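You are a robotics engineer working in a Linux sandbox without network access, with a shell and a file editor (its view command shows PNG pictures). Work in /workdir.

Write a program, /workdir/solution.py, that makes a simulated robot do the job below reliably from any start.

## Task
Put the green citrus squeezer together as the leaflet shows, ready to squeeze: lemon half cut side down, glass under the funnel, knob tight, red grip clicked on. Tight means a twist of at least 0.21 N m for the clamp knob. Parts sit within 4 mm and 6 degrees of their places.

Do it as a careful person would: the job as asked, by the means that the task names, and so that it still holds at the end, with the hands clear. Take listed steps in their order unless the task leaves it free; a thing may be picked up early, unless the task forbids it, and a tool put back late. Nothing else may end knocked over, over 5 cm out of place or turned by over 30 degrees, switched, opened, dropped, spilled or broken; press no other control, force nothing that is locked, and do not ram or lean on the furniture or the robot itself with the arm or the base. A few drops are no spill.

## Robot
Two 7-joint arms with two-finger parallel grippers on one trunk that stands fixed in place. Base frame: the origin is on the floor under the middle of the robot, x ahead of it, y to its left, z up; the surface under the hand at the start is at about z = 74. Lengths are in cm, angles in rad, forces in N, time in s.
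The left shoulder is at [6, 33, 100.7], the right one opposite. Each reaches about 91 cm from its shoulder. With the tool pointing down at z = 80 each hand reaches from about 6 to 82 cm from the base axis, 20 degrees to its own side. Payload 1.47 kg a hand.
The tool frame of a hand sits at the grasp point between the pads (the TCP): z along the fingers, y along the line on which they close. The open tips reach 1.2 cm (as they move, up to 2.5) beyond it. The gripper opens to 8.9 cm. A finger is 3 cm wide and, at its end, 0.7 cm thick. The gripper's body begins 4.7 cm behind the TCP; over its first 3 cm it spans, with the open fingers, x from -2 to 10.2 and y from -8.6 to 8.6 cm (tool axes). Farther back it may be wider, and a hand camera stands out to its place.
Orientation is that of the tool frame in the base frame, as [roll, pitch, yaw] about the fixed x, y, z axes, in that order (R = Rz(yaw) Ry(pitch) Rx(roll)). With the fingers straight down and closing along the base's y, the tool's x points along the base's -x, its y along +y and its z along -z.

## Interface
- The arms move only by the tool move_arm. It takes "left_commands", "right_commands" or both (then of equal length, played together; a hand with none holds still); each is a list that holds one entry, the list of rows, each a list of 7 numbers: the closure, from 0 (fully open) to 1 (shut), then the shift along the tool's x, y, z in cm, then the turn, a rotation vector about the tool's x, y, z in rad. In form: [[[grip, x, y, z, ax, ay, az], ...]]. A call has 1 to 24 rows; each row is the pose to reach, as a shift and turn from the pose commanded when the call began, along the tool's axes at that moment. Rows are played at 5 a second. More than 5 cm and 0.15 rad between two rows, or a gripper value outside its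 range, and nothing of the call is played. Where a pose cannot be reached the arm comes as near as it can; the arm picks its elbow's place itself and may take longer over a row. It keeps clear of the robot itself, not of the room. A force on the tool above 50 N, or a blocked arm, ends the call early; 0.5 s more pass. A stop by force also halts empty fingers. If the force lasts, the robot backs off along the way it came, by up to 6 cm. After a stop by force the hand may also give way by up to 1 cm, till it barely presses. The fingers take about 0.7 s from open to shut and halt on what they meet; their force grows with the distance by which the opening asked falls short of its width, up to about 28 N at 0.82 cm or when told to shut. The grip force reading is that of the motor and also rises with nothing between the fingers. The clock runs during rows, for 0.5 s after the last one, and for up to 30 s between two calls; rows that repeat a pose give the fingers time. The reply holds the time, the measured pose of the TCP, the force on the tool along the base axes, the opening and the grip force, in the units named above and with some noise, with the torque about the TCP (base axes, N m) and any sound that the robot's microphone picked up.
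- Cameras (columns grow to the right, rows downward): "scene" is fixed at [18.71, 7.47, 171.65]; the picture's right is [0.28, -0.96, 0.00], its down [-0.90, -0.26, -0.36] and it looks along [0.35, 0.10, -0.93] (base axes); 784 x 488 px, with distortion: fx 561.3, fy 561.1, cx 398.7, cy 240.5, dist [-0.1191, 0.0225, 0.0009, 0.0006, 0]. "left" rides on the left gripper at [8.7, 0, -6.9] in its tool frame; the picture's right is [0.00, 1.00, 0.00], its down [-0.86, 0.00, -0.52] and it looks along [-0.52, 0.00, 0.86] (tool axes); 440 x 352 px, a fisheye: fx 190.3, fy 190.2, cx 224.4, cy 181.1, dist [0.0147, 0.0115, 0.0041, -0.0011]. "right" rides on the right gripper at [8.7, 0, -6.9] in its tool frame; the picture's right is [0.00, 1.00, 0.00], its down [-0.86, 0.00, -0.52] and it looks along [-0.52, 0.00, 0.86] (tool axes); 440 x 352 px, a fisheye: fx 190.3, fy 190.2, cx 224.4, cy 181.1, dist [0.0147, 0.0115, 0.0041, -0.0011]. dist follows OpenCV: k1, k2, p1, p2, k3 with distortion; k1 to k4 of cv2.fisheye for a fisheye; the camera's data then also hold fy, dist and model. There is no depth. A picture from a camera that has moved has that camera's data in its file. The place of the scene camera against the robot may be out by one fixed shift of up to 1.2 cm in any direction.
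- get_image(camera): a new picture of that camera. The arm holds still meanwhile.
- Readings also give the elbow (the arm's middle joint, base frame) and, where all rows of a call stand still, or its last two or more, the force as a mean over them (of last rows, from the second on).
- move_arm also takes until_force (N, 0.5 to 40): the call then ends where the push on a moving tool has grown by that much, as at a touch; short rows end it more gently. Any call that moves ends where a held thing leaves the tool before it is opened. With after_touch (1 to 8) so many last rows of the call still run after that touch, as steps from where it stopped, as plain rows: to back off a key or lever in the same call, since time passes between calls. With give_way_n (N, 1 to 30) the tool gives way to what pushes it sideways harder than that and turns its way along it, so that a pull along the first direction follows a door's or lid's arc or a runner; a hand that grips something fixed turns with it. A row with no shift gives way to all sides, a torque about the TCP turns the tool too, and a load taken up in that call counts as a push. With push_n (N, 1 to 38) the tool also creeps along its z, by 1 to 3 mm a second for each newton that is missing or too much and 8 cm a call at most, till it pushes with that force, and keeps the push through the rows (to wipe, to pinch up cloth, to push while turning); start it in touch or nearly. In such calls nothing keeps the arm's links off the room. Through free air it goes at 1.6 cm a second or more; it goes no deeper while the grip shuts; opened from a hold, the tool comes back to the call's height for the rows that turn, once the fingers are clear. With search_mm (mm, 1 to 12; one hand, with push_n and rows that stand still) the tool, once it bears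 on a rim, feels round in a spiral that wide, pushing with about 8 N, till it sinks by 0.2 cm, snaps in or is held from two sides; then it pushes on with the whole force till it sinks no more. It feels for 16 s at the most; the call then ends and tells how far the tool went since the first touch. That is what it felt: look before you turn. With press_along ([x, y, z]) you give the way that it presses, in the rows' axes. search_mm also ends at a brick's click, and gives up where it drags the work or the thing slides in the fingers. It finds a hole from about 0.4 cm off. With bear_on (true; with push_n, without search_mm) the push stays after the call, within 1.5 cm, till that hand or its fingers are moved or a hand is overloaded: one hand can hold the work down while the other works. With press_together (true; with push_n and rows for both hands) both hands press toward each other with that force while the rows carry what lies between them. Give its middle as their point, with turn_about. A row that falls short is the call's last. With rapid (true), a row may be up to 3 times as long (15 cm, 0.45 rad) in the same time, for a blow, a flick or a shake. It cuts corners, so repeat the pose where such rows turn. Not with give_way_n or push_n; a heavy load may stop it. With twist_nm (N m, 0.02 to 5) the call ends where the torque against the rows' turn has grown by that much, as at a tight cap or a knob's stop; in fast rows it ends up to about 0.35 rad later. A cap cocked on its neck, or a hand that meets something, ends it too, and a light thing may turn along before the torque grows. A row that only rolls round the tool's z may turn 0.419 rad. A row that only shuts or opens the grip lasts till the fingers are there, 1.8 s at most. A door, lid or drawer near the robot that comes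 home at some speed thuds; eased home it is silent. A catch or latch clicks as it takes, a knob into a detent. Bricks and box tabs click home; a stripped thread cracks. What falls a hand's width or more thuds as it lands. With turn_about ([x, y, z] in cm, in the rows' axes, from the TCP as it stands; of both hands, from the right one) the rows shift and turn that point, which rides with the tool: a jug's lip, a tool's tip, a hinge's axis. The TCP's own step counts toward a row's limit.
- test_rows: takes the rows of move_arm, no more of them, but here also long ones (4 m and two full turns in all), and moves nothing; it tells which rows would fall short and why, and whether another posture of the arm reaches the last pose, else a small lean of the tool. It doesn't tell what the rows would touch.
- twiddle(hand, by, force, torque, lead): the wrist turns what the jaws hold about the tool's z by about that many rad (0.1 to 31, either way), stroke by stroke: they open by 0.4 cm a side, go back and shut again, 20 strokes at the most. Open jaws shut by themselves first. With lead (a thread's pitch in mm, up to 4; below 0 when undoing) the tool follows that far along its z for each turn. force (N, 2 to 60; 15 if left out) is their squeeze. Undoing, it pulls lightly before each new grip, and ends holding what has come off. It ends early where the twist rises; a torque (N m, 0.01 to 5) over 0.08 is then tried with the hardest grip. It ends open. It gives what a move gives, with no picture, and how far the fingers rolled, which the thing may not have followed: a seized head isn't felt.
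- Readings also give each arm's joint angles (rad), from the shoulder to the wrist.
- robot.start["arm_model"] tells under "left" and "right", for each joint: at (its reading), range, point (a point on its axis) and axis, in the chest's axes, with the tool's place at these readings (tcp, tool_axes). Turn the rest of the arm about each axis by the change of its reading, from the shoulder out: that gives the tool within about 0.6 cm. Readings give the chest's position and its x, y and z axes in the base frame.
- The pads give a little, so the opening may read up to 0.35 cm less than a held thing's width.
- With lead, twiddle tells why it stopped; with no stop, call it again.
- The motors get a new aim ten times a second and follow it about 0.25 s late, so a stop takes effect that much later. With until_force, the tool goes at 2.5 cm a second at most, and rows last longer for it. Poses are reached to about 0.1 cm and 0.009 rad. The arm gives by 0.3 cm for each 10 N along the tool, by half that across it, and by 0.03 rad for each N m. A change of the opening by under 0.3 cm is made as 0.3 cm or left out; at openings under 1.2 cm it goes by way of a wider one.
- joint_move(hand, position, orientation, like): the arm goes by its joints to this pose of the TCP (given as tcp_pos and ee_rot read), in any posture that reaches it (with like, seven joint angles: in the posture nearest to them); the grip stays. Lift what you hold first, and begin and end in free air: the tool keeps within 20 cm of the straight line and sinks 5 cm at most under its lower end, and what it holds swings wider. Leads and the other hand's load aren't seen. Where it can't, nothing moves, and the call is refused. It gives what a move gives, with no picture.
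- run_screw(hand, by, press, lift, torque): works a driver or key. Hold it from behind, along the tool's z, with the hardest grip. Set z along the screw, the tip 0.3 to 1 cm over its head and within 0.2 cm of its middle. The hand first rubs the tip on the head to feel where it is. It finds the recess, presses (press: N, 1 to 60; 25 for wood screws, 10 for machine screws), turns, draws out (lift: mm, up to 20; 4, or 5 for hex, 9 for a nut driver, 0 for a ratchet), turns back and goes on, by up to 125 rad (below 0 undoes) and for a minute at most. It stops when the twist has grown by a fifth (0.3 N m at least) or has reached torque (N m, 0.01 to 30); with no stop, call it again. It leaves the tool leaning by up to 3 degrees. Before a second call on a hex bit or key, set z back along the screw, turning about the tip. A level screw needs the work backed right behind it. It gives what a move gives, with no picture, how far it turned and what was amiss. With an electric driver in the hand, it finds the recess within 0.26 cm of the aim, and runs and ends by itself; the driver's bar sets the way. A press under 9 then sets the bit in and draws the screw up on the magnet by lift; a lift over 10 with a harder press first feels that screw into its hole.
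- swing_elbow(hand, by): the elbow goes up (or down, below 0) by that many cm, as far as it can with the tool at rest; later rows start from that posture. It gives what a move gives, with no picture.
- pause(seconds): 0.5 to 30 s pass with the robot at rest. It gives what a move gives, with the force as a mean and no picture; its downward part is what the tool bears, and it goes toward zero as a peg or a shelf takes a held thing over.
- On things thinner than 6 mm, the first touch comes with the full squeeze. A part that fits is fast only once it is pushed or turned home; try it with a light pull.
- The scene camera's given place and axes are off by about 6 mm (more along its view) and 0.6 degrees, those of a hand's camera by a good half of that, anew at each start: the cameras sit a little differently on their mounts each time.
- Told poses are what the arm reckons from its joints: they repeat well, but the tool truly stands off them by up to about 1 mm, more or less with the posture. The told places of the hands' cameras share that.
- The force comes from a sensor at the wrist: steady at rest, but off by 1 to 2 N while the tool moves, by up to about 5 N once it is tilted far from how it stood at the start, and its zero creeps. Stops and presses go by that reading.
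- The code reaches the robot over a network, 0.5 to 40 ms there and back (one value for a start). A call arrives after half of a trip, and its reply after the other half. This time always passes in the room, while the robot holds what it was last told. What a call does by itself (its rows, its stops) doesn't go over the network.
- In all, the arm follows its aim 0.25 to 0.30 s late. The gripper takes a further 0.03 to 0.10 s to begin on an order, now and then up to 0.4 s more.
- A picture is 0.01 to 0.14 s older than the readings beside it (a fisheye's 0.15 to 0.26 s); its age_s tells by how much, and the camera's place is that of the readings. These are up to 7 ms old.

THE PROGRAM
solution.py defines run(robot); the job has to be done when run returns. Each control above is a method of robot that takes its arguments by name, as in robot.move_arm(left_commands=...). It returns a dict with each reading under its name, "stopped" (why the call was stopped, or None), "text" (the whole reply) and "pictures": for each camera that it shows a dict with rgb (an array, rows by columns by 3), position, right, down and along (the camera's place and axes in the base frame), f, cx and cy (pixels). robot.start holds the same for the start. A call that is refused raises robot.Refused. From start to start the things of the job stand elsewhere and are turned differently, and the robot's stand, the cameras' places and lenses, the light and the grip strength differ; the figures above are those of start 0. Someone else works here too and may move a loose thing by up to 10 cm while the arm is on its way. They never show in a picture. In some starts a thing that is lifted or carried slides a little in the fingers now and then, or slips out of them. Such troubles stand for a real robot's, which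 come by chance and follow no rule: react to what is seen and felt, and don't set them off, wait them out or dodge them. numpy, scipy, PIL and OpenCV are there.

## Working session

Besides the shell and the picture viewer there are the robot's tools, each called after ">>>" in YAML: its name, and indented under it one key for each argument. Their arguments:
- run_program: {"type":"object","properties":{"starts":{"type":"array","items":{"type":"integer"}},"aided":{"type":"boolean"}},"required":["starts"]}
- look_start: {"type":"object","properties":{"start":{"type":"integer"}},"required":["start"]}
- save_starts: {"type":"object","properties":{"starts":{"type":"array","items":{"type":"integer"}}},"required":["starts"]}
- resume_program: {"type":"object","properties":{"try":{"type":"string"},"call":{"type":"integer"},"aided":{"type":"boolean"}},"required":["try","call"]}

Start 0 reads:
clock: 0.0
left_tcp_pos: [38.21, 26.1, 106.4]
left_ee_rot: [-3.142, 0.002, -3.14]
left_contact_force: [0.0, 0.0, 0.0]
left_moment: [0.0, 0.0, 0.0]
left_finger_gap: 8.88
left_gripper_force: 0.0
left_joint angles: [1.415, -0.864, -0.778, 2.197, -0.567, 1.627, -2.332]
left_elbow: [6.61, 53.22, 122.6]
right_tcp_pos: [38.22, -8.58, 105.86]
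right_ee_rot: [3.142, 0.0, -3.142]
right_contact_force: [0.0, 0.0, 0.0]
right_moment: [0.0, 0.0, 0.0]
right_finger_gap: 8.88
right_gripper_force: 0.1
right_joint angles: [0.791, -0.257, -0.124, 2.042, -0.033, 1.354, -2.463]
right_elbow: [4.79, -35.08, 130.4]
chest position: [-0.02, 0.01, 100.7]
chest axes: [[1.0, 0.0, 0.0], [0.0, 1.0, 0.0], [0.0, 0.0, 1.0]]
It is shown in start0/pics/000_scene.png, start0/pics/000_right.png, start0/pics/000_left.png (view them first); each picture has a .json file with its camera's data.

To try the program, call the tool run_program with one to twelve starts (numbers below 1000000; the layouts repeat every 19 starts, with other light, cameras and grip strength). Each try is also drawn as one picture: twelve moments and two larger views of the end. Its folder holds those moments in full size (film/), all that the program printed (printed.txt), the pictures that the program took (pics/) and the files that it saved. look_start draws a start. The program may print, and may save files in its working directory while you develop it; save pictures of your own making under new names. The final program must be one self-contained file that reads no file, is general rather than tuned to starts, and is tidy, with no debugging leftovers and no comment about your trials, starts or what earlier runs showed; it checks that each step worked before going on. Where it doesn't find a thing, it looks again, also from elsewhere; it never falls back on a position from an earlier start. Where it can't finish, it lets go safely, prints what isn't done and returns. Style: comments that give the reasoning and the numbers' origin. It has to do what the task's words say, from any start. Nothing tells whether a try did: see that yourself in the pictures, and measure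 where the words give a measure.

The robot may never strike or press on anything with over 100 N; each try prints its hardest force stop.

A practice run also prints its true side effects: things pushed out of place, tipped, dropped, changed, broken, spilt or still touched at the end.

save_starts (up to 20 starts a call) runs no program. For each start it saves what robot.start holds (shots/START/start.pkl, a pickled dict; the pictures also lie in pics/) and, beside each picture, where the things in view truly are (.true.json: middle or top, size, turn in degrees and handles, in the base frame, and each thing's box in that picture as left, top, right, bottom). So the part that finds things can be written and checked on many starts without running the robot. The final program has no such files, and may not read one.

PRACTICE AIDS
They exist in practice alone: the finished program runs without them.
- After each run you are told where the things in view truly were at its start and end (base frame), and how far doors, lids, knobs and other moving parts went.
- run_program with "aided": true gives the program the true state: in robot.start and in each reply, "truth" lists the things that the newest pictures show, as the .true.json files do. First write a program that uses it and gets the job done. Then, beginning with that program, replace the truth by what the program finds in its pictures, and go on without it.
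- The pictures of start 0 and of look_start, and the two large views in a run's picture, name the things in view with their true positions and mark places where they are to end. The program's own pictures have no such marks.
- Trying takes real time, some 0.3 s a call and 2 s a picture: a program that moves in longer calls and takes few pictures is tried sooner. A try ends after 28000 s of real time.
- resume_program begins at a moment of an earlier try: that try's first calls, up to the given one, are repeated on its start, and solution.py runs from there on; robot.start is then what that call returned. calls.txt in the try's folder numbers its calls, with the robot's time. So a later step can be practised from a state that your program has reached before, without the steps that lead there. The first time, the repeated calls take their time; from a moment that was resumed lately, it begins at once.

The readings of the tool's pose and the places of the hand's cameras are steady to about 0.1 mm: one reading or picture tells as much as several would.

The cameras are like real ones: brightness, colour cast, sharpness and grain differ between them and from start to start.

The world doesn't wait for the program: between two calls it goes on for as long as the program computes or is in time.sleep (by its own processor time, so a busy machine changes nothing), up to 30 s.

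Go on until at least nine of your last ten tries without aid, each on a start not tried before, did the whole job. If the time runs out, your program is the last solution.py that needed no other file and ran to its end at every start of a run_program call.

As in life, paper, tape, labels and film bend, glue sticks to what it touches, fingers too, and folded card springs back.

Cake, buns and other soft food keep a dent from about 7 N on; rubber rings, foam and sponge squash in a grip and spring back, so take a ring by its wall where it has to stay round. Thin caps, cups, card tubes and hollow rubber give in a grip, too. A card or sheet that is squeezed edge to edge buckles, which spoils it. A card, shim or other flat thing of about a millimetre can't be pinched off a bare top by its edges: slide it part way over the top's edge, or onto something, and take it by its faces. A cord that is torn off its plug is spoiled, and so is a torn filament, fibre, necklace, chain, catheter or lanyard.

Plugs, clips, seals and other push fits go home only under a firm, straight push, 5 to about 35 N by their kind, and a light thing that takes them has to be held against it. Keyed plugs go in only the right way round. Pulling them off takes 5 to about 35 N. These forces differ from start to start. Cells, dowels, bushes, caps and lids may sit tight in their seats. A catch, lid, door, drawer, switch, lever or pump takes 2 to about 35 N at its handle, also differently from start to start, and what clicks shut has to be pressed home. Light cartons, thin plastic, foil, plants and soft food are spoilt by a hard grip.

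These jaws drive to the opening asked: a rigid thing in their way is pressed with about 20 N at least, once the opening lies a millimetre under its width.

```bash
cd /workdir; ls -laR . | head -50; cat start0/pics/*.json; nproc; free -g; python3 -c "import cv2, scipy, numpy; print(cv2.__version__, scipy.__version__, numpy.__version__)"
```

```text
.:
total 16
drwxr-xr-x  4 agent agent 4096 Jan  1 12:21 .
drwxr-xr-x 22 root  root  4096 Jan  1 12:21 ..
drwxr-xr-x  2 agent agent 4096 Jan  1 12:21 pics
drwxr-xr-x  3 agent agent 4096 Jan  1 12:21 start0

./pics:
total 8
drwxr-xr-x 2 agent agent 4096 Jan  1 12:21 .
drwxr-xr-x 4 agent agent 4096 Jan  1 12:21 ..

./start0:
total 12
drwxr-xr-x 3 agent agent 4096 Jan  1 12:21 .
drwxr-xr-x 4 agent agent 4096 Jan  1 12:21 ..
drwxr-xr-x 2 agent agent 4096 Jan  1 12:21 pics

./start0/pics:
total 952
drwxr-xr-x 2 agent agent   4096 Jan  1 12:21 .
drwxr-xr-x 3 agent agent   4096 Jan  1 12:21 ..
-rw-r--r-- 1 agent agent    268 Jan  1  1970 000_left.json
-rw-r--r-- 1 agent agent 225762 Jan  1  1970 000_left.png
-rw-r--r-- 1 agent agent    269 Jan  1  1970 000_right.json
-rw-r--r-- 1 agent agent 218452 Jan  1  1970 000_right.png
-rw-r--r-- 1 agent agent    273 Jan  1  1970 000_scene.json
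-rw-r--r-- 1 agent agent 500743 Jan  1  1970 000_scene.png
{"position": [29.56, 26.1, 113.37], "right": [-0.0011, 1.0, 0.0011], "down": [0.8549, 0.0004, 0.5188], "along": [0.5188, 0.0016, -0.8549], "f": 190.3, "cx": 224.4, "cy": 181.1, "fy": 190.2, "dist": [0.0147, 0.0115, 0.0041, -0.0011], "model": "fisheye", "age_s": 0.207}{"position": [29.55, -8.63, 112.79], "right": [0.0011, 1.0, -0.0003], "down": [0.856, -0.0008, 0.5169], "along": [0.5169, -0.0009, -0.856], "f": 190.3, "cx": 224.4, "cy": 181.1, "fy": 190.2, "dist": [0.0147, 0.0115, 0.0041, -0.0011], "model": "fisheye", "age_s": 0.194}{"position": [18.71, 7.47, 171.65], "right": [0.2761, -0.9611, 0.0], "down": [-0.8957, -0.2573, -0.3627], "along": [0.3486, 0.1001, -0.9319], "f": 561.3, "cx": 398.7, "cy": 240.5, "fy": 561.1, "dist": [-0.1191, 0.0225, 0.0009, 0.0006, 0], "model": "radial", "age_s": 0.084}2
               total        used        free      shared  buff/cache   available
Mem:               3           0           3           0           0           3
Swap:              0           0           0
4.12.0 1.16.1 2.3.5
```

View /workdir/start0/pics/000_scene.png

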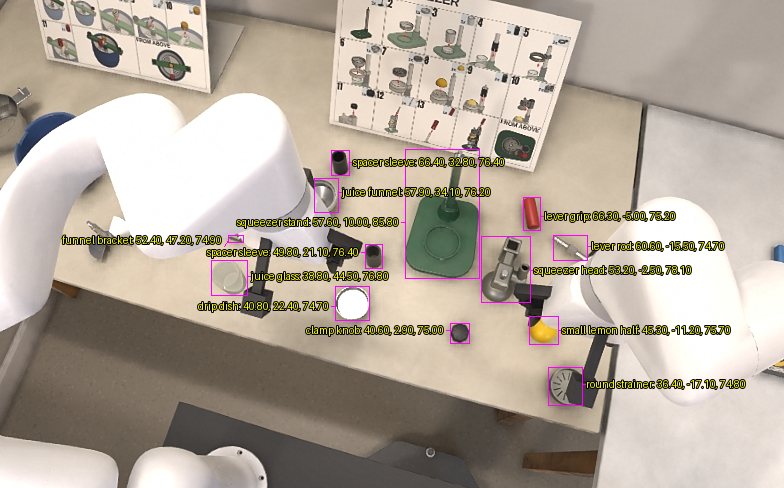

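View /workdir/start0/pics/000_right.png

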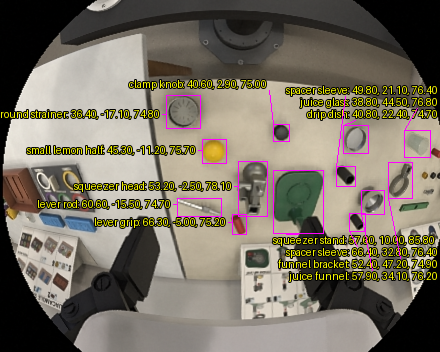

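View /workdir/start0/pics/000_left.png

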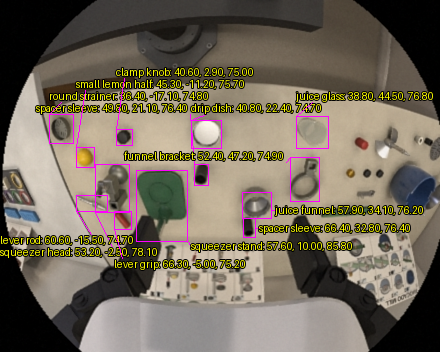

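>>> save_starts:
  starts: [0,1,2,3,4,5,6,7,8,9,10,11,12,13,14,15,16,17,18]

```text
shots/0: start.pkl, pics/000_scene.true.json, pics/000_right.true.json, pics/000_left.true.json
shots/1: start.pkl, pics/000_scene.true.json, pics/000_right.true.json, pics/000_left.true.json
shots/2: start.pkl, pics/000_scene.true.json, pics/000_right.true.json, pics/000_left.true.json
shots/3: start.pkl, pics/000_scene.true.json, pics/000_right.true.json, pics/000_left.true.json
shots/4: start.pkl, pics/000_scene.true.json, pics/000_right.true.json, pics/000_left.true.json
shots/5: start.pkl, pics/000_scene.true.json, pics/000_right.true.json, pics/000_left.true.json
shots/6: start.pkl, pics/000_scene.true.json, pics/000_right.true.json, pics/000_left.true.json
shots/7: start.pkl, pics/000_scene.true.json, pics/000_right.true.json, pics/000_left.true.json
shots/8: start.pkl, pics/000_scene.true.json, pics/000_right.true.json, pics/000_left.true.json
shots/9: start.pkl, pics/000_scene.true.json, pics/000_right.true.json, pics/000_left.true.json
shots/10: start.pkl, pics/000_scene.true.json, pics/000_right.true.json, pics/000_left.true.json
shots/11: start.pkl, pics/000_scene.true.json, pics/000_right.true.json, pics/000_left.true.json
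shots/12: start.pkl, pics/000_scene.true.json, pics/000_right.true.json, pics/000_left.true.json
shots/13: start.pkl, pics/000_scene.true.json, pics/000_right.true.json, pics/000_left.true.json
shots/14: start.pkl, pics/000_scene.true.json, pics/000_right.true.json, pics/000_left.true.json
shots/15: start.pkl, pics/000_scene.true.json, pics/000_right.true.json, pics/000_left.true.json
shots/16: start.pkl, pics/000_scene.true.json, pics/000_right.true.json, pics/000_left.true.json
shots/17: start.pkl, pics/000_scene.true.json, pics/000_right.true.json, pics/000_left.true.json
shots/18: start.pkl, pics/000_scene.true.json, pics/000_right.true.json, pics/000_left.true.json
```

```bash
cd /workdir; ls -R . | head -60
```

```text
.:
pics
shots
start0

./pics:

./shots:
0
1
10
11
12
13
14
15
16
17
18
2
3
4
5
6
7
8
9

./shots/0:
pics
start.pkl

./shots/0/pics:
000_left.json
000_left.png
000_left.true.json
000_right.json
000_right.png
000_right.true.json
000_scene.json
000_scene.png
000_scene.true.json

./shots/1:
pics
start.pkl

./shots/1/pics:
000_left.json
000_left.png
000_left.true.json
000_right.json
000_right.png
000_right.true.json
000_scene.json
000_scene.png
000_scene.true.json

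./shots/10:
pics
```

```bash
cd /workdir; cat shots/0/pics/000_scene.true.json; echo; python3 -c "
import pickle
d=pickle.load(open('shots/0/start.pkl','rb'))
for k,v in d.items():
    if k=='pictures':
        for c,p in v.items(): print(c,{a:(b if a!='rgb' else b.shape) for a,b in p.items()})
    else: print(k,v)
"
```

```text
{"time_s": 0.0, "things": [{"name": "squeezer stand", "centre": [57.6, 10.0, 85.8], "size": [12.7, 15.4, 23.7], "yaw": -87.0, "tilt": 0, "foot_top_z": [74.0, 97.7], "box": [405, 149, 479, 278]}, {"name": "drip dish", "centre": [40.8, 22.4, 74.7], "size": [6.0, 6.0, 1.4], "yaw": 119.0, "tilt": 0, "foot_top_z": [74.0, 75.4], "box": [335, 286, 369, 320]}, {"name": "juice glass", "centre": [38.8, 44.5, 76.8], "size": [5.2, 5.1, 5.6], "yaw": 64.0, "tilt": 0, "foot_top_z": [74.0, 79.6], "box": [211, 260, 247, 295]}, {"name": "spacer sleeve", "centre": [66.4, 32.8, 76.4], "size": [2.9, 2.9, 4.8], "yaw": 38.0, "tilt": 0, "foot_top_z": [74.0, 78.8], "box": [331, 150, 349, 175]}, {"name": "spacer sleeve", "centre": [49.8, 21.1, 76.4], "size": [2.9, 2.9, 4.8], "yaw": -106.0, "tilt": 0, "foot_top_z": [74.0, 78.8], "box": [365, 244, 382, 268]}, {"name": "funnel bracket", "centre": [52.4, 47.2, 74.9], "size": [7.8, 11.5, 1.8], "yaw": 87.0, "tilt": 0, "foot_top_z": [74.0, 75.8], "box": [228, 235, 243, 242]}, {"name": "juice funnel", "centre": [57.9, 34.1, 76.2], "size": [7.0, 7.0, 4.4], "yaw": -44.0, "tilt": 0, "foot_top_z": [74.0, 78.4], "box": [314, 178, 338, 212]}, {"name": "round strainer", "centre": [36.4, -17.1, 74.8], "size": [6.2, 6.2, 1.7], "yaw": 117.0, "tilt": 0, "foot_top_z": [74.0, 75.7], "box": [548, 367, 582, 405]}, {"name": "small lemon half", "centre": [45.3, -11.2, 75.7], "size": [5.0, 5.0, 3.3], "yaw": 104.0, "tilt": 0, "foot_top_z": [74.0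, 77.3], "box": [529, 316, 558, 344]}, {"name": "squeezer head", "centre": [53.2, -2.5, 78.1], "size": [7.0, 10.5, 8.2], "yaw": -95.0, "tilt": 0, "foot_top_z": [74.0, 82.2], "box": [481, 236, 530, 302]}, {"name": "lever rod", "centre": [60.6, -15.5, 74.7], "size": [1.5, 1.7, 11.8], "yaw": 69.0, "tilt": 92, "foot_top_z": [73.8, 75.7], "box": [553, 235, 587, 260]}, {"name": "clamp knob", "centre": [40.6, 2.9, 75.0], "size": [3.2, 3.2, 2.0], "yaw": 63.0, "tilt": 0, "foot_top_z": [74.0, 76.0], "box": [450, 323, 469, 343]}, {"name": "lever grip", "centre": [66.3, -5.0, 75.2], "size": [2.4, 2.4, 5.8], "yaw": 137.0, "tilt": 90, "foot_top_z": [74.0, 76.4], "box": [523, 197, 540, 230]}]}
stopped None
text clock: 0.0
left_tcp_pos: [38.21, 26.1, 106.4]
left_ee_rot: [-3.142, 0.002, -3.14]
left_contact_force: [0.0, 0.0, 0.0]
left_moment: [0.0, 0.0, 0.0]
left_finger_gap: 8.88
left_gripper_force: 0.0
left_joint angles: [1.415, -0.864, -0.778, 2.197, -0.567, 1.627, -2.332]
left_elbow: [6.61, 53.22, 122.6]
right_tcp_pos: [38.22, -8.58, 105.86]
right_ee_rot: [3.142, 0.0, -3.142]
right_contact_force: [0.0, 0.0, 0.0]
right_moment: [0.0, 0.0, 0.0]
right_finger_gap: 8.88
right_gripper_force: 0.1
right_joint angles: [0.791, -0.257, -0.124, 2.042, -0.033, 1.354, -2.463]
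right_elbow: [4.79, -35.08, 130.4]
chest position: [-0.02, 0.01, 100.7]
chest axes: [[1.0, 0.0, 0.0], [0.0, 1.0, 0.0], [0.0, 0.0, 1.0]]
clock 0.0
left_tcp_pos [38.21, 26.1, 106.4]
left_ee_rot [-3.142, 0.002, -3.14]
left_contact_force [0.0, 0.0, 0.0]
left_moment [0.0, 0.0, 0.0]
left_finger_gap 8.88
left_gripper_force 0.0
left_joint angles [1.415, -0.864, -0.778, 2.197, -0.567, 1.627, -2.332]
left_elbow [6.61, 53.22, 122.6]
right_tcp_pos [38.22, -8.58, 105.86]
right_ee_rot [3.142, 0.0, -3.142]
right_contact_force [0.0, 0.0, 0.0]
right_moment [0.0, 0.0, 0.0]
right_finger_gap 8.88
right_gripper_force 0.1
right_joint angles [0.791, -0.257, -0.124, 2.042, -0.033, 1.354, -2.463]
right_elbow [4.79, -35.08, 130.4]
chest position [-0.02, 0.01, 100.7]
chest axes [[1.0, 0.0, 0.0], [0.0, 1.0, 0.0], [0.0, 0.0, 1.0]]
scene {'position': array([ 18.71,   7.47, 171.65]), 'right': array([ 0.2761, -0.9611,  0.    ]), 'down': array([-0.8957, -0.2573, -0.3627]), 'along': array([ 0.3486,  0.1001, -0.9319]), 'f': 561.3, 'cx': 398.7, 'cy': 240.5, 'fy': 561.1, 'dist': array([-0.1191,  0.0225,  0.0009,  0.0006,  0.    ]), 'model': 'radial', 'age_s': 0.084, 'rgb': (488, 784, 3)}
right {'position': array([ 29.55,  -8.63, 112.79]), 'right': array([ 1.1e-03,  1.0e+00, -3.0e-04]), 'down': array([ 8.560e-01, -8.000e-04,  5.169e-01]), 'along': array([ 0.5169, -0.0009, -0.856 ]), 'f': 190.3, 'cx': 224.4, 'cy': 181.1, 'fy': 190.2, 'dist': array([ 0.0147,  0.0115,  0.0041, -0.0011]), 'model': 'fisheye', 'age_s': 0.194, 'rgb': (352, 440, 3)}
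left {'position': array([ 29.56,  26.1 , 113.37]), 'right': array([-0.0011,  1.    ,  0.0011]), 'down': array([8.549e-01, 4.000e-04, 5.188e-01]), 'along': array([ 0.5188,  0.0016, -0.8549]), 'f': 190.3, 'cx': 224.4, 'cy': 181.1, 'fy': 190.2, 'dist': array([ 0.0147,  0.0115,  0.0041, -0.0011]), 'model': 'fisheye', 'age_s': 0.207, 'rgb': (352, 440, 3)}
arm_model {'left': {'at': [1.41494, -0.86411, -0.77894, 2.19772, -0.56688, 1.62717, -2.33106], 'range': [[-3.05433, 3.05433], [-2.02458, 2.05949], [-3.05433, 3.05433], [-0.05236, 3.15905], [-3.05433, 3.05433], [-1.65806, 3.10669], [-3.05433, 3.05433]], 'point': [[6.0, 33.0, 0.0], [6.0, 33.0, 0.0], [2.54, 55.01, 19.02], [6.56, 53.19, 21.87], [32.91, 31.59, 30.37], [32.91, 31.59, 30.37], [38.18, 26.1, 20.68]], 'axis': [[0.0, 0.0, -1.0], [0.9879, 0.1552, 0.0], [0.118, -0.7513, -0.6493], [0.6323, 0.561, -0.5343], [-0.6893, 0.7222, -0.0574], [0.7233, 0.6905, 0.0021], [-0.0023, -0.0007, 1.0]], 'slides': [False, False, False, False, False, False, False], 'tcp': [38.22, 26.11, 5.7], 'tool_axes': [[-1.0, -0.002, -0.0023], [-0.002, 1.0, 0.0007], [0.0023, 0.0007, -1.0]]}, 'right': {'at': [0.79063, -0.25569, -0.12374, 2.04221, -0.03246, 1.35403, -2.46353], 'range': [[-3.05433, 3.05433], [-2.02458, 2.05949], [-3.05433, 3.05433], [-0.05236, 3.15905], [-3.05433, 3.05433], [-1.65806, 3.10669], [-3.05433, 3.05433]], 'point': [[6.0, -33.0, 0.0], [6.0, -33.0, 0.0], [0.79, -38.27, 28.35], [4.79, -35.14, 29.66], [32.3, -13.32, 29.84], [32.3, -13.32, 29.84], [38.22, -8.56, 20.14]], 'axis': [[0.0, 0.0, 1.0], [-0.7108, 0.7034, 0.0], [-0.178, -0.1798, 0.9675], [-0.6213, 0.783, 0.0312], [0.7607, 0.6122, -0.2156], [-0.6271, 0.779, -0.0004], [-0.0002, -0.0007, -1.0]], 'slides': [False, False, False, False, False, False, False], 'tcp': [38.22, -8.57, 5.16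], 'tool_axes': [[-1.0, 0.0003, 0.0002], [0.0003, 1.0, -0.0007], [-0.0002, -0.0007, -1.0]]}}
```

```bash
cd /workdir; mkdir -p v; python3 -c "
import cv2,numpy as np
im=cv2.imread('shots/0/pics/000_scene.png')
c=im[0:180,320:600]
cv2.imwrite('v/a.png',cv2.resize(c,None,fx=5,fy=5,interpolation=cv2.INTER_CUBIC))
ims=[cv2.imread(f'shots/{i}/pics/000_scene.png') for i in range(1,7)]
cv2.imwrite('v/b.png',np.vstack([np.hstack(ims[i:i+2]) for i in (0,2,4)]))
"
```

```text
(no output)
```

View /workdir/v/a.png

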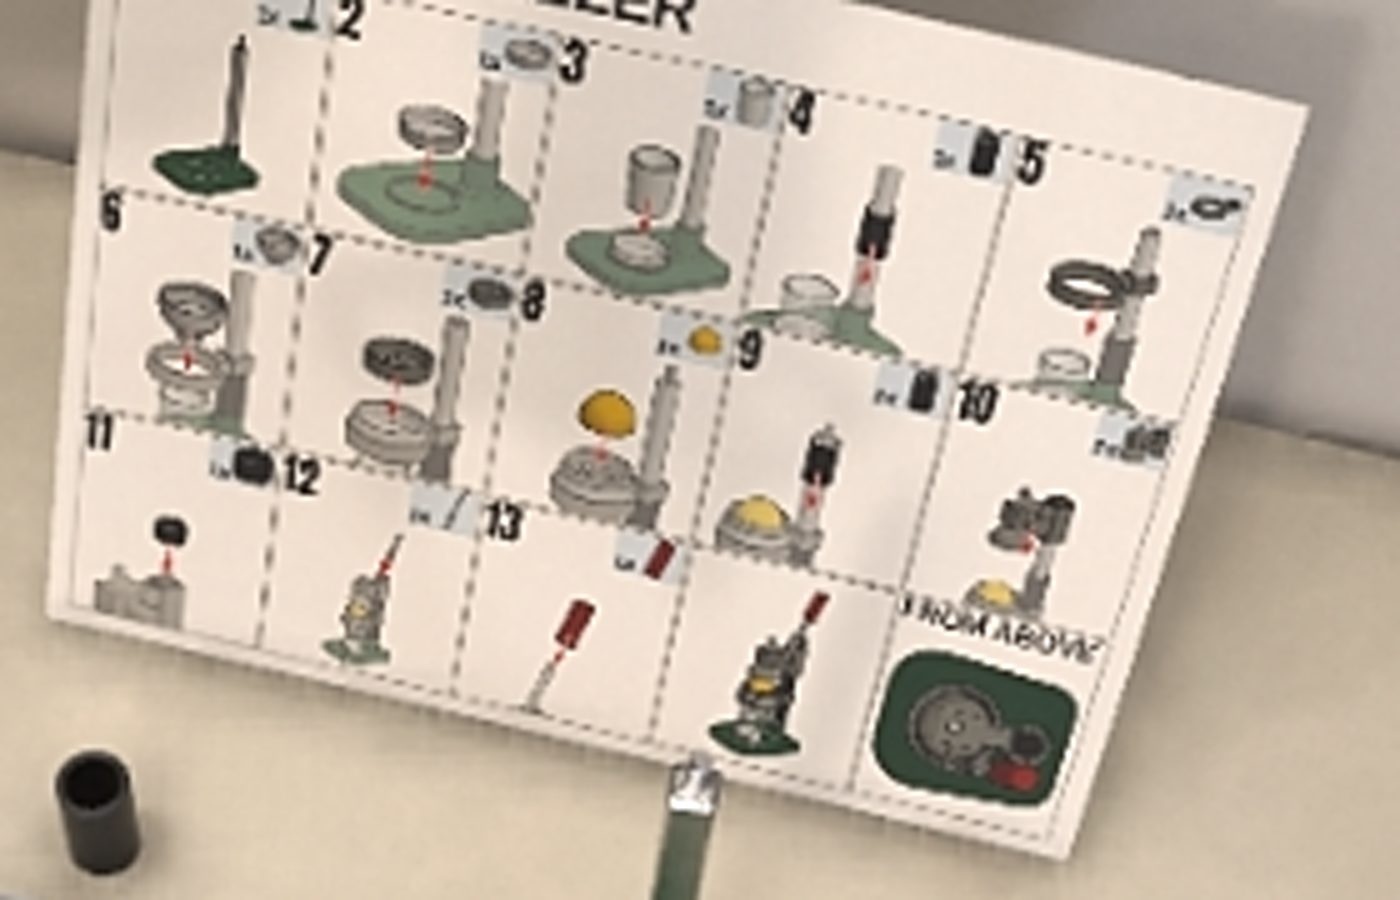

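View /workdir/v/b.png

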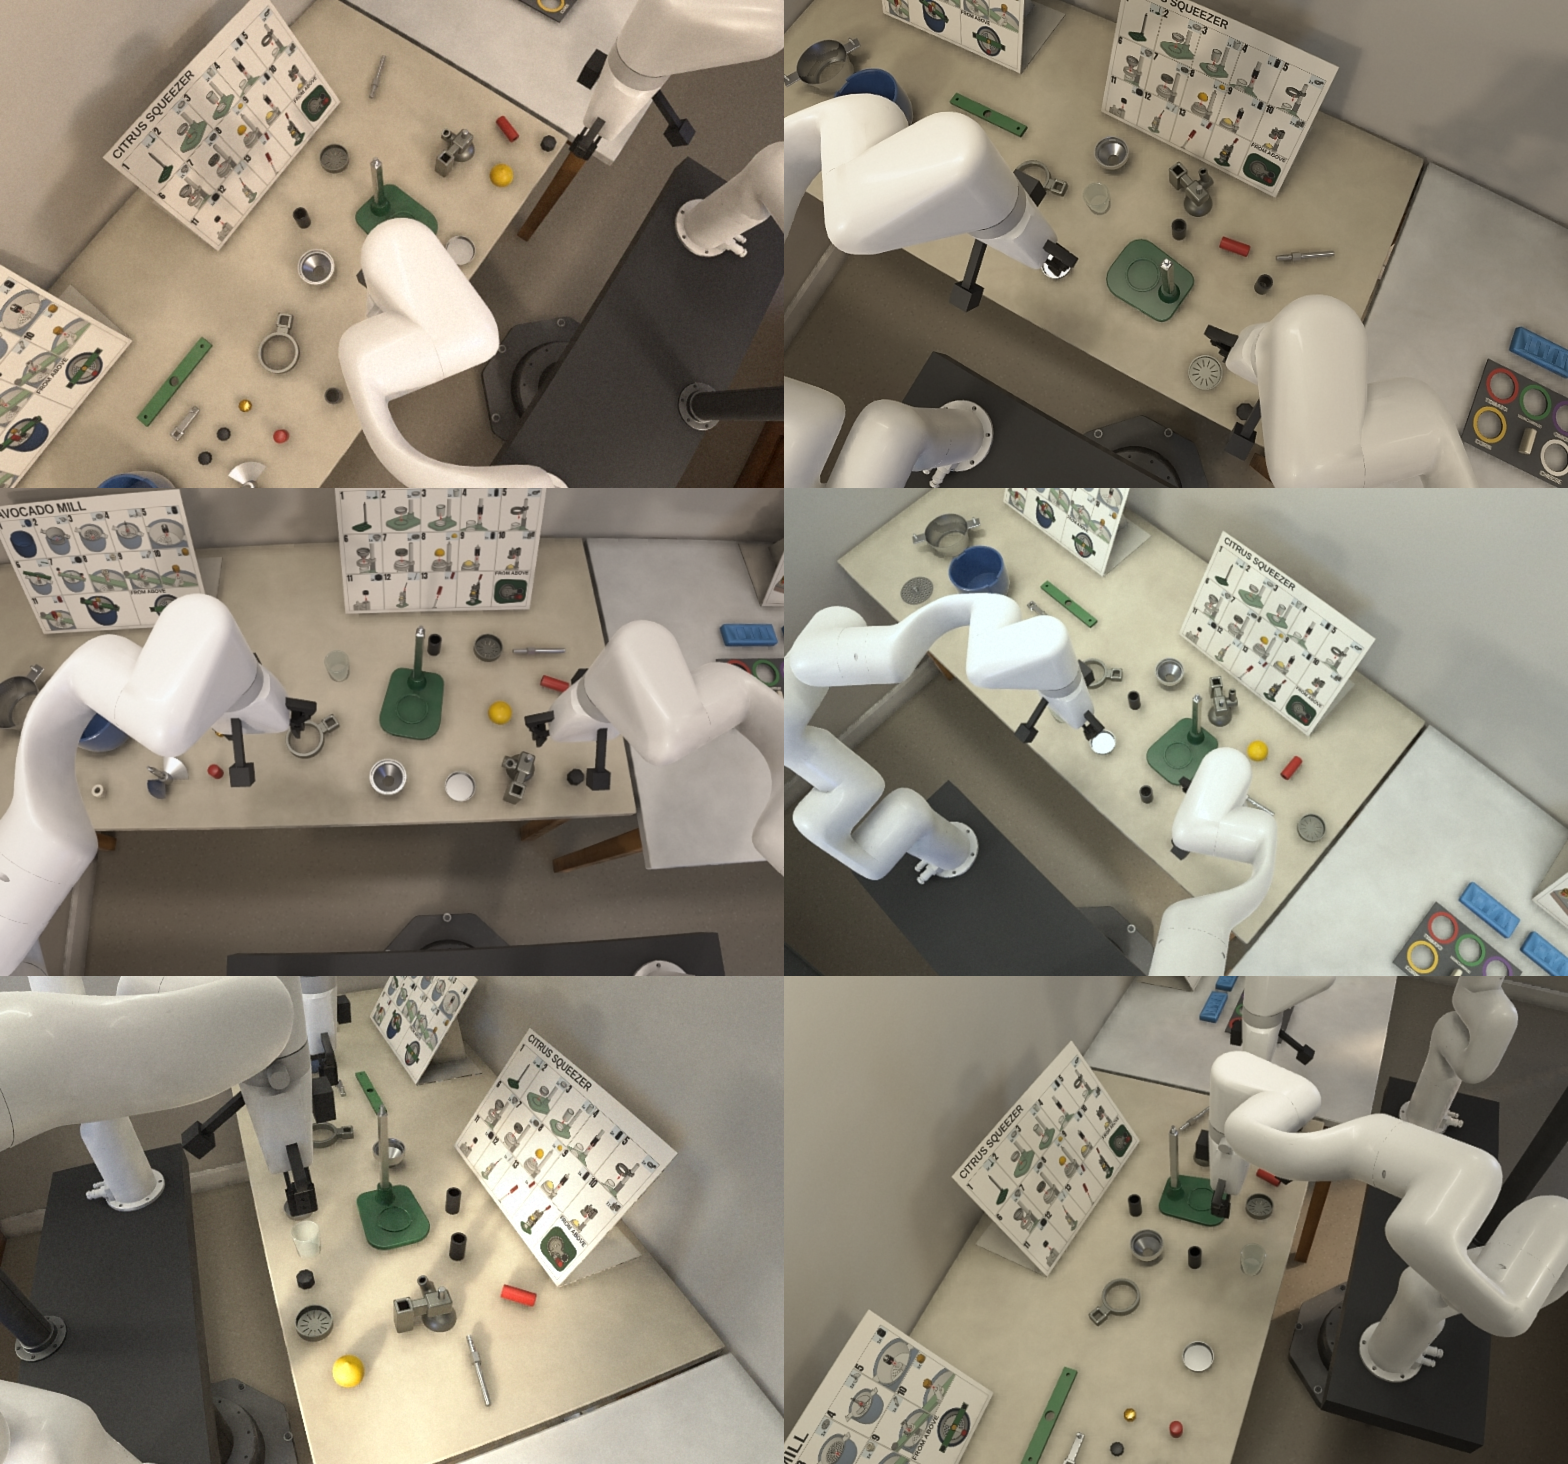

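```bash
cd /workdir; cat > tr.py <<'E'
import json,pickle,numpy as np
def truth(s):
    T=[]
    for c in ('scene','left','right'):
        for t in json.load(open(f'/workdir/shots/{s}/pics/000_{c}.true.json'))['things']:
            if not any(u['name']==t['name'] and u['centre']==t['centre'] for u in T): T.append(t)
    return T
if __name__=='__main__':
    by={}
    for s in range(19):
        d=pickle.load(open(f'shots/{s}/start.pkl','rb'))
        print(s,d['left_tcp_pos'],d['right_tcp_pos'],d['pictures']['scene']['position'],d['pictures']['scene']['f'],d['pictures']['left']['f'],d['chest position'],len(truth(s)))
        for t in truth(s): by.setdefault(t['name'],[]).append((s,t))
    for n,l in by.items():
        print(n,len(l), set(tuple(t['size']) for s,t in l), set(t['tilt'] for s,t in l),set(tuple(t['foot_top_z']) for s,t in l), set(k for s,t in l for k in t))
        print('   ',' '.join(f"{s}:({t['centre'][0]:.0f},{t['centre'][1]:.0f},{t['yaw']:.0f})" for s,t in l))
E
python3 tr.py
```

```text
0 [38.21, 26.1, 106.4] [38.22, -8.58, 105.86] [ 18.71   7.47 171.65] 561.3 190.3 [-0.02, 0.01, 100.7] 13
1 [44.23, 22.7, 104.73] [36.4, -14.45, 110.78] [ 37.14  33.69 180.03] 540.5 190.3 [0.01, -0.0, 100.7] 15
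2 [38.05, 26.32, 109.27] [38.45, -7.62, 107.5] [ 29.59  -1.11 174.48] 529.2 190.3 [-0.01, -0.0, 100.69] 13
3 [48.89, 32.84, 106.23] [48.38, -12.81, 100.06] [ 22.97  13.53 173.97] 512.4 190.3 [0.0, -0.02, 100.69] 16
4 [41.19, 21.18, 106.7] [45.14, -10.12, 100.36] [ 21.78 -24.89 208.02] 603.5 190.3 [0.01, -0.0, 100.7] 13
5 [48.06, 23.3, 100.32] [37.22, -12.25, 107.21] [ 33.31 -58.77 149.24] 518.1 190.3 [-0.0, 0.01, 100.7] 16
6 [42.88, 25.63, 102.55] [45.9, -5.85, 100.35] [ 28.98  87.77 185.79] 603.5 190.3 [0.01, -0.0, 100.7] 14
7 [41.29, 20.89, 108.63] [37.14, -12.42, 108.34] [ 18.35   4.   180.47] 404.4 190.3 [-0.0, -0.01, 100.69] 13
8 [43.31, 16.34, 106.57] [37.43, -27.22, 107.0] [ 36.66 -17.7  177.  ] 603.5 190.3 [0.01, -0.0, 100.69] 15
9 [44.31, 13.37, 105.11] [38.46, -25.67, 111.05] [ 22.08  -7.3  174.68] 548.2 190.3 [-0.01, 0.0, 100.7] 15
10 [41.38, 20.63, 104.97] [37.32, -11.98, 107.24] [ 20.13  19.7  207.1 ] 603.5 190.3 [0.0, 0.01, 100.7] 16
11 [44.43, 22.95, 107.62] [37.17, -12.27, 109.32] [ 14.71  14.78 176.75] 547.1 190.3 [0.0, 0.01, 100.71] 15
12 [43.02, 17.03, 106.15] [44.56, -21.82, 108.28] [ 16.52   4.9  213.56] 603.5 190.3 [0.0, 0.01, 100.7] 15
13 [34.99, 17.62, 110.21] [37.11, -12.43, 107.45] [ 29.29  24.11 178.05] 470.4 190.3 [0.01, -0.0, 100.69] 13
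14 [37.03, 12.76, 108.68] [45.5, -22.31, 103.19] [ 32.38  -2.79 178.09] 492.5 190.3 [0.0, -0.01, 100.69] 13
15 [38.47, 7.41, 106.02] [37.14, -27.62, 111.05] [ 37.48  -1.87 179.28] 513.1 190.3 [-0.01, 0.02, 100.7] 13
16 [40.9, 21.66, 102.36] [43.11, -16.84, 100.98] [ 34.33   1.92 180.95] 411.9 190.3 [-0.01, 0.01, 100.69] 14
17 [36.35, 14.54, 109.87] [37.9, -26.57, 109.78] [ 34.53 -20.88 179.91] 467.1 190.3 [-0.01, 0.0, 100.71] 13
18 [41.34, 20.82, 104.75] [45.24, -9.63, 100.5] [ 44.23   3.04 181.39] 478.8 190.3 [0.02, -0.0, 100.72] 14
squeezer stand 19 {(12.7, 15.4, 23.7)} {0} {(74.0, 97.7)} {'size', 'yaw', 'centre', 'box', 'foot_top_z', 'name', 'tilt'}
    0:(58,10,-87) 1:(59,4,-97) 2:(48,16,173) 3:(65,10,-102) 4:(58,10,-90) 5:(56,7,-1) 6:(54,10,-86) 7:(65,16,85) 8:(60,-1,-93) 9:(52,-2,168) 10:(58,-0,-90) 11:(50,8,-83) 12:(49,-9,-101) 13:(56,16,93) 14:(67,4,-97) 15:(66,-5,-160) 16:(58,6,-82) 17:(55,0,-91) 18:(63,5,-90)
drip dish 19 {(6.0, 6.0, 1.4)} {0} {(74.0, 75.4)} {'size', 'yaw', 'centre', 'box', 'foot_top_z', 'name', 'tilt'}
    0:(41,22,119) 1:(45,2,105) 2:(42,34,82) 3:(47,2,-159) 4:(47,25,-173) 5:(39,15,151) 6:(42,46,-154) 7:(37,30,174) 8:(53,32,157) 9:(38,-4,-37) 10:(37,18,149) 11:(40,21,75) 12:(65,1,78) 13:(37,30,167) 14:(47,16,-110) 15:(57,10,3) 16:(72,20,94) 17:(45,18,-160) 18:(50,10,90)
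juice glass 19 {(5.2, 5.1, 5.6)} {0} {(74.0, 79.6)} {'size', 'yaw', 'centre', 'box', 'foot_top_z', 'name', 'tilt'}
    0:(39,44,64) 1:(50,27,-48) 2:(57,32,146) 3:(73,26,48) 4:(46,38,-153) 5:(38,4,176) 6:(37,23,176) 7:(38,48,-103) 8:(72,23,59) 9:(47,13,-68) 10:(36,28,-3) 11:(36,37,166) 12:(44,25,89) 13:(41,46,123) 14:(36,32,-49) 15:(48,17,-167) 16:(51,38,6) 17:(44,36,-108) 18:(72,38,93)
spacer sleeve 38 {(2.9, 2.9, 4.8)} {0} {(74.0, 78.8)} {'size', 'yaw', 'centre', 'box', 'foot_top_z', 'name', 'tilt'}
    0:(66,33,38) 0:(50,21,-106) 1:(48,39,107) 1:(74,15,47) 2:(57,-4,37) 2:(59,15,-3) 3:(69,41,77) 3:(78,5,-6) 4:(45,9,-152) 4:(60,27,40) 5:(64,-6,-36) 5:(68,5,-52) 6:(49,26,-32) 6:(66,17,166) 7:(45,11,56) 7:(67,29,8) 8:(71,-11,-43) 8:(72,4,-179) 9:(62,-21,133) 9:(48,28,-171) 10:(58,10,-49) 10:(69,12,-23) 11:(39,-1,98) 11:(53,29,-43) 12:(71,2,-4) 12:(37,25,135) 13:(69,15,-42) 13:(45,31,61) 14:(49,8,166) 14:(55,-0,71) 15:(48,-14,-174) 15:(50,33,1) 16:(49,23,159) 16:(43,7,17) 17:(44,-10,16) 17:(35,2,-128) 18:(68,19,2) 18:(51,-1,166)
funnel bracket 19 {(7.8, 11.5, 1.8)} {0} {(74.0, 75.8)} {'size', 'yaw', 'centre', 'box', 'foot_top_z', 'name', 'tilt'}
    0:(52,47,87) 1:(62,37,-151) 2:(56,46,-172) 3:(59,31,-148) 4:(60,39,-142) 5:(50,36,-102) 6:(62,40,-27) 7:(62,46,125) 8:(60,16,-99) 9:(67,14,179) 10:(60,32,-82) 11:(66,34,129) 12:(59,34,-47) 13:(66,44,114) 14:(50,30,58) 15:(61,31,55) 16:(51,48,87) 17:(65,30,16) 18:(78,24,-87)
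juice funnel 19 {(7.0, 7.0, 4.4)} {0} {(74.0, 78.4)} {'size', 'yaw', 'centre', 'box', 'foot_top_z', 'name', 'tilt'}
    0:(58,34,-44) 1:(65,22,64) 2:(67,35,-119) 3:(48,16,55) 4:(71,25,16) 5:(60,23,78) 6:(59,27,-24) 7:(47,29,89) 8:(43,6,-94) 9:(67,1,132) 10:(54,19,13) 11:(67,14,85) 12:(64,12,76) 13:(64,31,-130) 14:(36,17,-147) 15:(71,11,-79) 16:(73,4,-53) 17:(63,14,37) 18:(51,42,174)
round strainer 19 {(6.2, 6.2, 1.7)} {0} {(74.0, 75.7)} {'size', 'yaw', 'centre', 'box', 'foot_top_z', 'name', 'tilt'}
    0:(36,-17,117) 1:(78,1,-25) 2:(37,-2,-174) 3:(78,-7,9) 4:(64,-24,-134) 5:(36,-12,139) 6:(39,8,0) 7:(46,3,-107) 8:(45,-8,-81) 9:(61,-37,137) 10:(42,-13,-180) 11:(46,-7,-94) 12:(76,-26,-128) 13:(42,20,-148) 14:(68,-10,-92) 15:(66,-26,132) 16:(52,-12,-112) 17:(36,-32,101) 18:(78,3,-79)
small lemon half 19 {(5.0, 5.0, 3.3)} {0} {(74.0, 77.3)} {'size', 'yaw', 'centre', 'box', 'foot_top_z', 'name', 'tilt'}
    0:(45,-11,104) 1:(47,-17,7) 2:(51,-14,2) 3:(62,-8,-30) 4:(70,-3,158) 5:(39,-22,167) 6:(53,-11,-15) 7:(69,0,-122) 8:(49,-32,-119) 9:(41,-38,76) 10:(42,-24,-34) 11:(57,-21,-48) 12:(46,-31,-66) 13:(36,-9,119) 14:(52,-21,121) 15:(47,-2,-3) 16:(40,-5,-30) 17:(65,-11,93) 18:(55,-24,173)
squeezer head 19 {(7.0, 10.5, 8.2)} {0} {(74.0, 82.2)} {'size', 'yaw', 'centre', 'box', 'foot_top_z', 'name', 'tilt'}
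    0:(53,-2,-95) 1:(58,-15,-4) 2:(68,17,-22) 3:(48,-10,67) 4:(73,11,-39) 5:(54,-16,85) 6:(53,-3,88) 7:(37,-20,24) 8:(57,-15,114) 9:(47,-26,-66) 10:(54,-18,-111) 11:(58,-9,122) 12:(48,9,96) 13:(47,-24,167) 14:(46,-11,116) 15:(48,-26,170) 16:(48,-25,-129) 17:(46,-25,-163) 18:(54,-13,59)
lever rod 19 {(1.5, 1.7, 11.8)} {92} {(73.8, 75.7)} {'size', 'yaw', 'centre', 'box', 'foot_top_z', 'name', 'tilt'}
    0:(61,-16,69) 1:(83,-21,113) 2:(66,-9,123) 3:(77,-18,91) 4:(60,-10,99) 5:(58,-28,81) 6:(61,-14,65) 7:(56,-8,71) 8:(70,-23,90) 9:(70,-26,98) 10:(68,-24,86) 11:(66,-26,92) 12:(64,-27,128) 13:(62,-4,103) 14:(61,-23,70) 15:(74,-24,84) 16:(67,-16,87) 17:(71,-28,104) 18:(81,-18,85)
clamp knob 19 {(3.2, 3.2, 2.0)} {0} {(74.0, 76.0)} {'size', 'yaw', 'centre', 'box', 'foot_top_z', 'name', 'tilt'}
    0:(41,3,63) 1:(43,-29,-56) 2:(34,-11,-89) 3:(48,-22,-169) 4:(42,-4,-178) 5:(36,-3,-116) 6:(37,-20,-129) 7:(39,-8,64) 8:(45,-22,53) 9:(41,-14,113) 10:(55,-29,169) 11:(46,-15,113) 12:(72,-34,-87) 13:(38,1,-112) 14:(46,1,47) 15:(56,-18,-165) 16:(60,-21,119) 17:(52,-13,-111) 18:(68,-8,104)
lever grip 19 {(2.4, 2.4, 5.8)} {90} {(74.0, 76.4)} {'size', 'yaw', 'centre', 'box', 'foot_top_z', 'name', 'tilt'}
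    0:(66,-5,137) 1:(52,-27,-85) 2:(62,4,-146) 3:(68,-20,-175) 4:(72,-12,-61) 5:(70,-18,-104) 6:(39,-1,-81) 7:(46,-7,-60) 8:(63,-25,-106) 9:(64,-8,-82) 10:(39,-0,70) 11:(35,-16,-173) 12:(71,-16,66) 13:(69,-2,177) 14:(43,-20,-45) 15:(38,-27,-1) 16:(60,-12,-154) 17:(58,-18,31) 18:(45,-1,-14)
crank knob 11 {(2.4, 2.4, 3.2)} {0} {(74.0, 77.2)} {'size', 'yaw', 'centre', 'box', 'foot_top_z', 'name', 'tilt'}
    1:(51,50,-90) 3:(51,50,-90) 5:(41,46,-90) 6:(41,60,-90) 8:(46,46,-90) 9:(41,40,-90) 10:(41,46,-90) 11:(41,50,-90) 12:(46,46,-90) 16:(46,56,-90) 18:(51,50,-90)
crown nut 8 {(2.3, 2.3, 1.6)} {0} {(74.0, 75.6)} {'size', 'yaw', 'centre', 'box', 'foot_top_z', 'name', 'tilt'}
    1:(60,50,-90) 3:(60,50,-90) 5:(50,46,-90) 8:(55,46,-90) 9:(50,40,-90) 10:(50,46,-90) 11:(50,50,-90) 12:(55,46,-90)
mill paddle 1 {(8.8, 8.7, 9.4)} {0} {(74.0, 83.4)} {'size', 'yaw', 'centre', 'box', 'foot_top_z', 'name', 'tilt'}
    3:(50,61,-90)
thumb nut 2 {(2.5, 2.5, 1.2)} {0} {(74.0, 75.2)} {'size', 'yaw', 'centre', 'box', 'foot_top_z', 'name', 'tilt'}
    5:(50,52,-90) 10:(50,52,-90)
```

>>> look_start:
  start: 5

```text
clock: 0.0
left_tcp_pos: [48.06, 23.3, 100.32]
left_ee_rot: [-3.141, 0.0, -3.139]
left_contact_force: [0.0, 0.0, 0.0]
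left_moment: [0.0, 0.0, 0.0]
left_finger_gap: 8.88
left_gripper_force: 0.0
left_joint angles: [1.604, -0.48, -1.175, 2.073, -0.459, 1.297, -2.536]
left_elbow: [11.22, 44.61, 127.61]
right_tcp_pos: [37.22, -12.25, 107.21]
right_ee_rot: [3.142, 0.0, -3.142]
right_contact_force: [0.0, 0.0, 0.0]
right_moment: [0.0, 0.0, 0.0]
right_finger_gap: 8.88
right_gripper_force: 0.1
right_joint angles: [1.079, -0.389, -0.4, 2.089, -0.15, 1.415, -2.412]
right_elbow: [4.7, -39.81, 129.6]
chest position: [-0.0, 0.01, 100.7]
chest axes: [[1.0, 0.0004, 0.0], [-0.0004, 1.0, 0.0], [0.0, 0.0, 1.0]]
pictures: runs/002_start5/pics/000_scene.png, runs/002_start5/pics/000_right.png, runs/002_start5/pics/000_left.png
```

View /workdir/runs/002_start5/pics/000_scene.png

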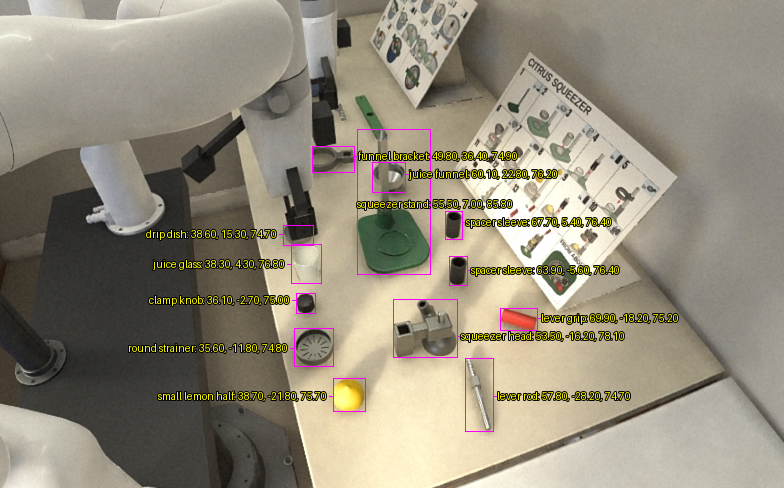

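```bash
cd /workdir; python3 -c "
import cv2,numpy as np
ims=[cv2.imread(f'shots/{i}/pics/000_scene.png') for i in range(7,19)]
ims=[cv2.resize(i,None,fx=0.8,fy=0.8,interpolation=cv2.INTER_AREA) for i in ims]
cv2.imwrite('v/b.png',np.vstack([np.hstack(ims[i:i+3]) for i in (0,3,6,9)]))
"; which gcc g++ cc clang; python3 -m pip list 2>/dev/null
```

```text
which: no gcc in (/usr/local/sbin:/usr/local/bin:/usr/sbin:/usr/bin:/sbin:/bin)
which: no g++ in (/usr/local/sbin:/usr/local/bin:/usr/sbin:/usr/bin:/sbin:/bin)
which: no cc in (/usr/local/sbin:/usr/local/bin:/usr/sbin:/usr/bin:/sbin:/bin)
which: no clang in (/usr/local/sbin:/usr/local/bin:/usr/sbin:/usr/bin:/sbin:/bin)
```

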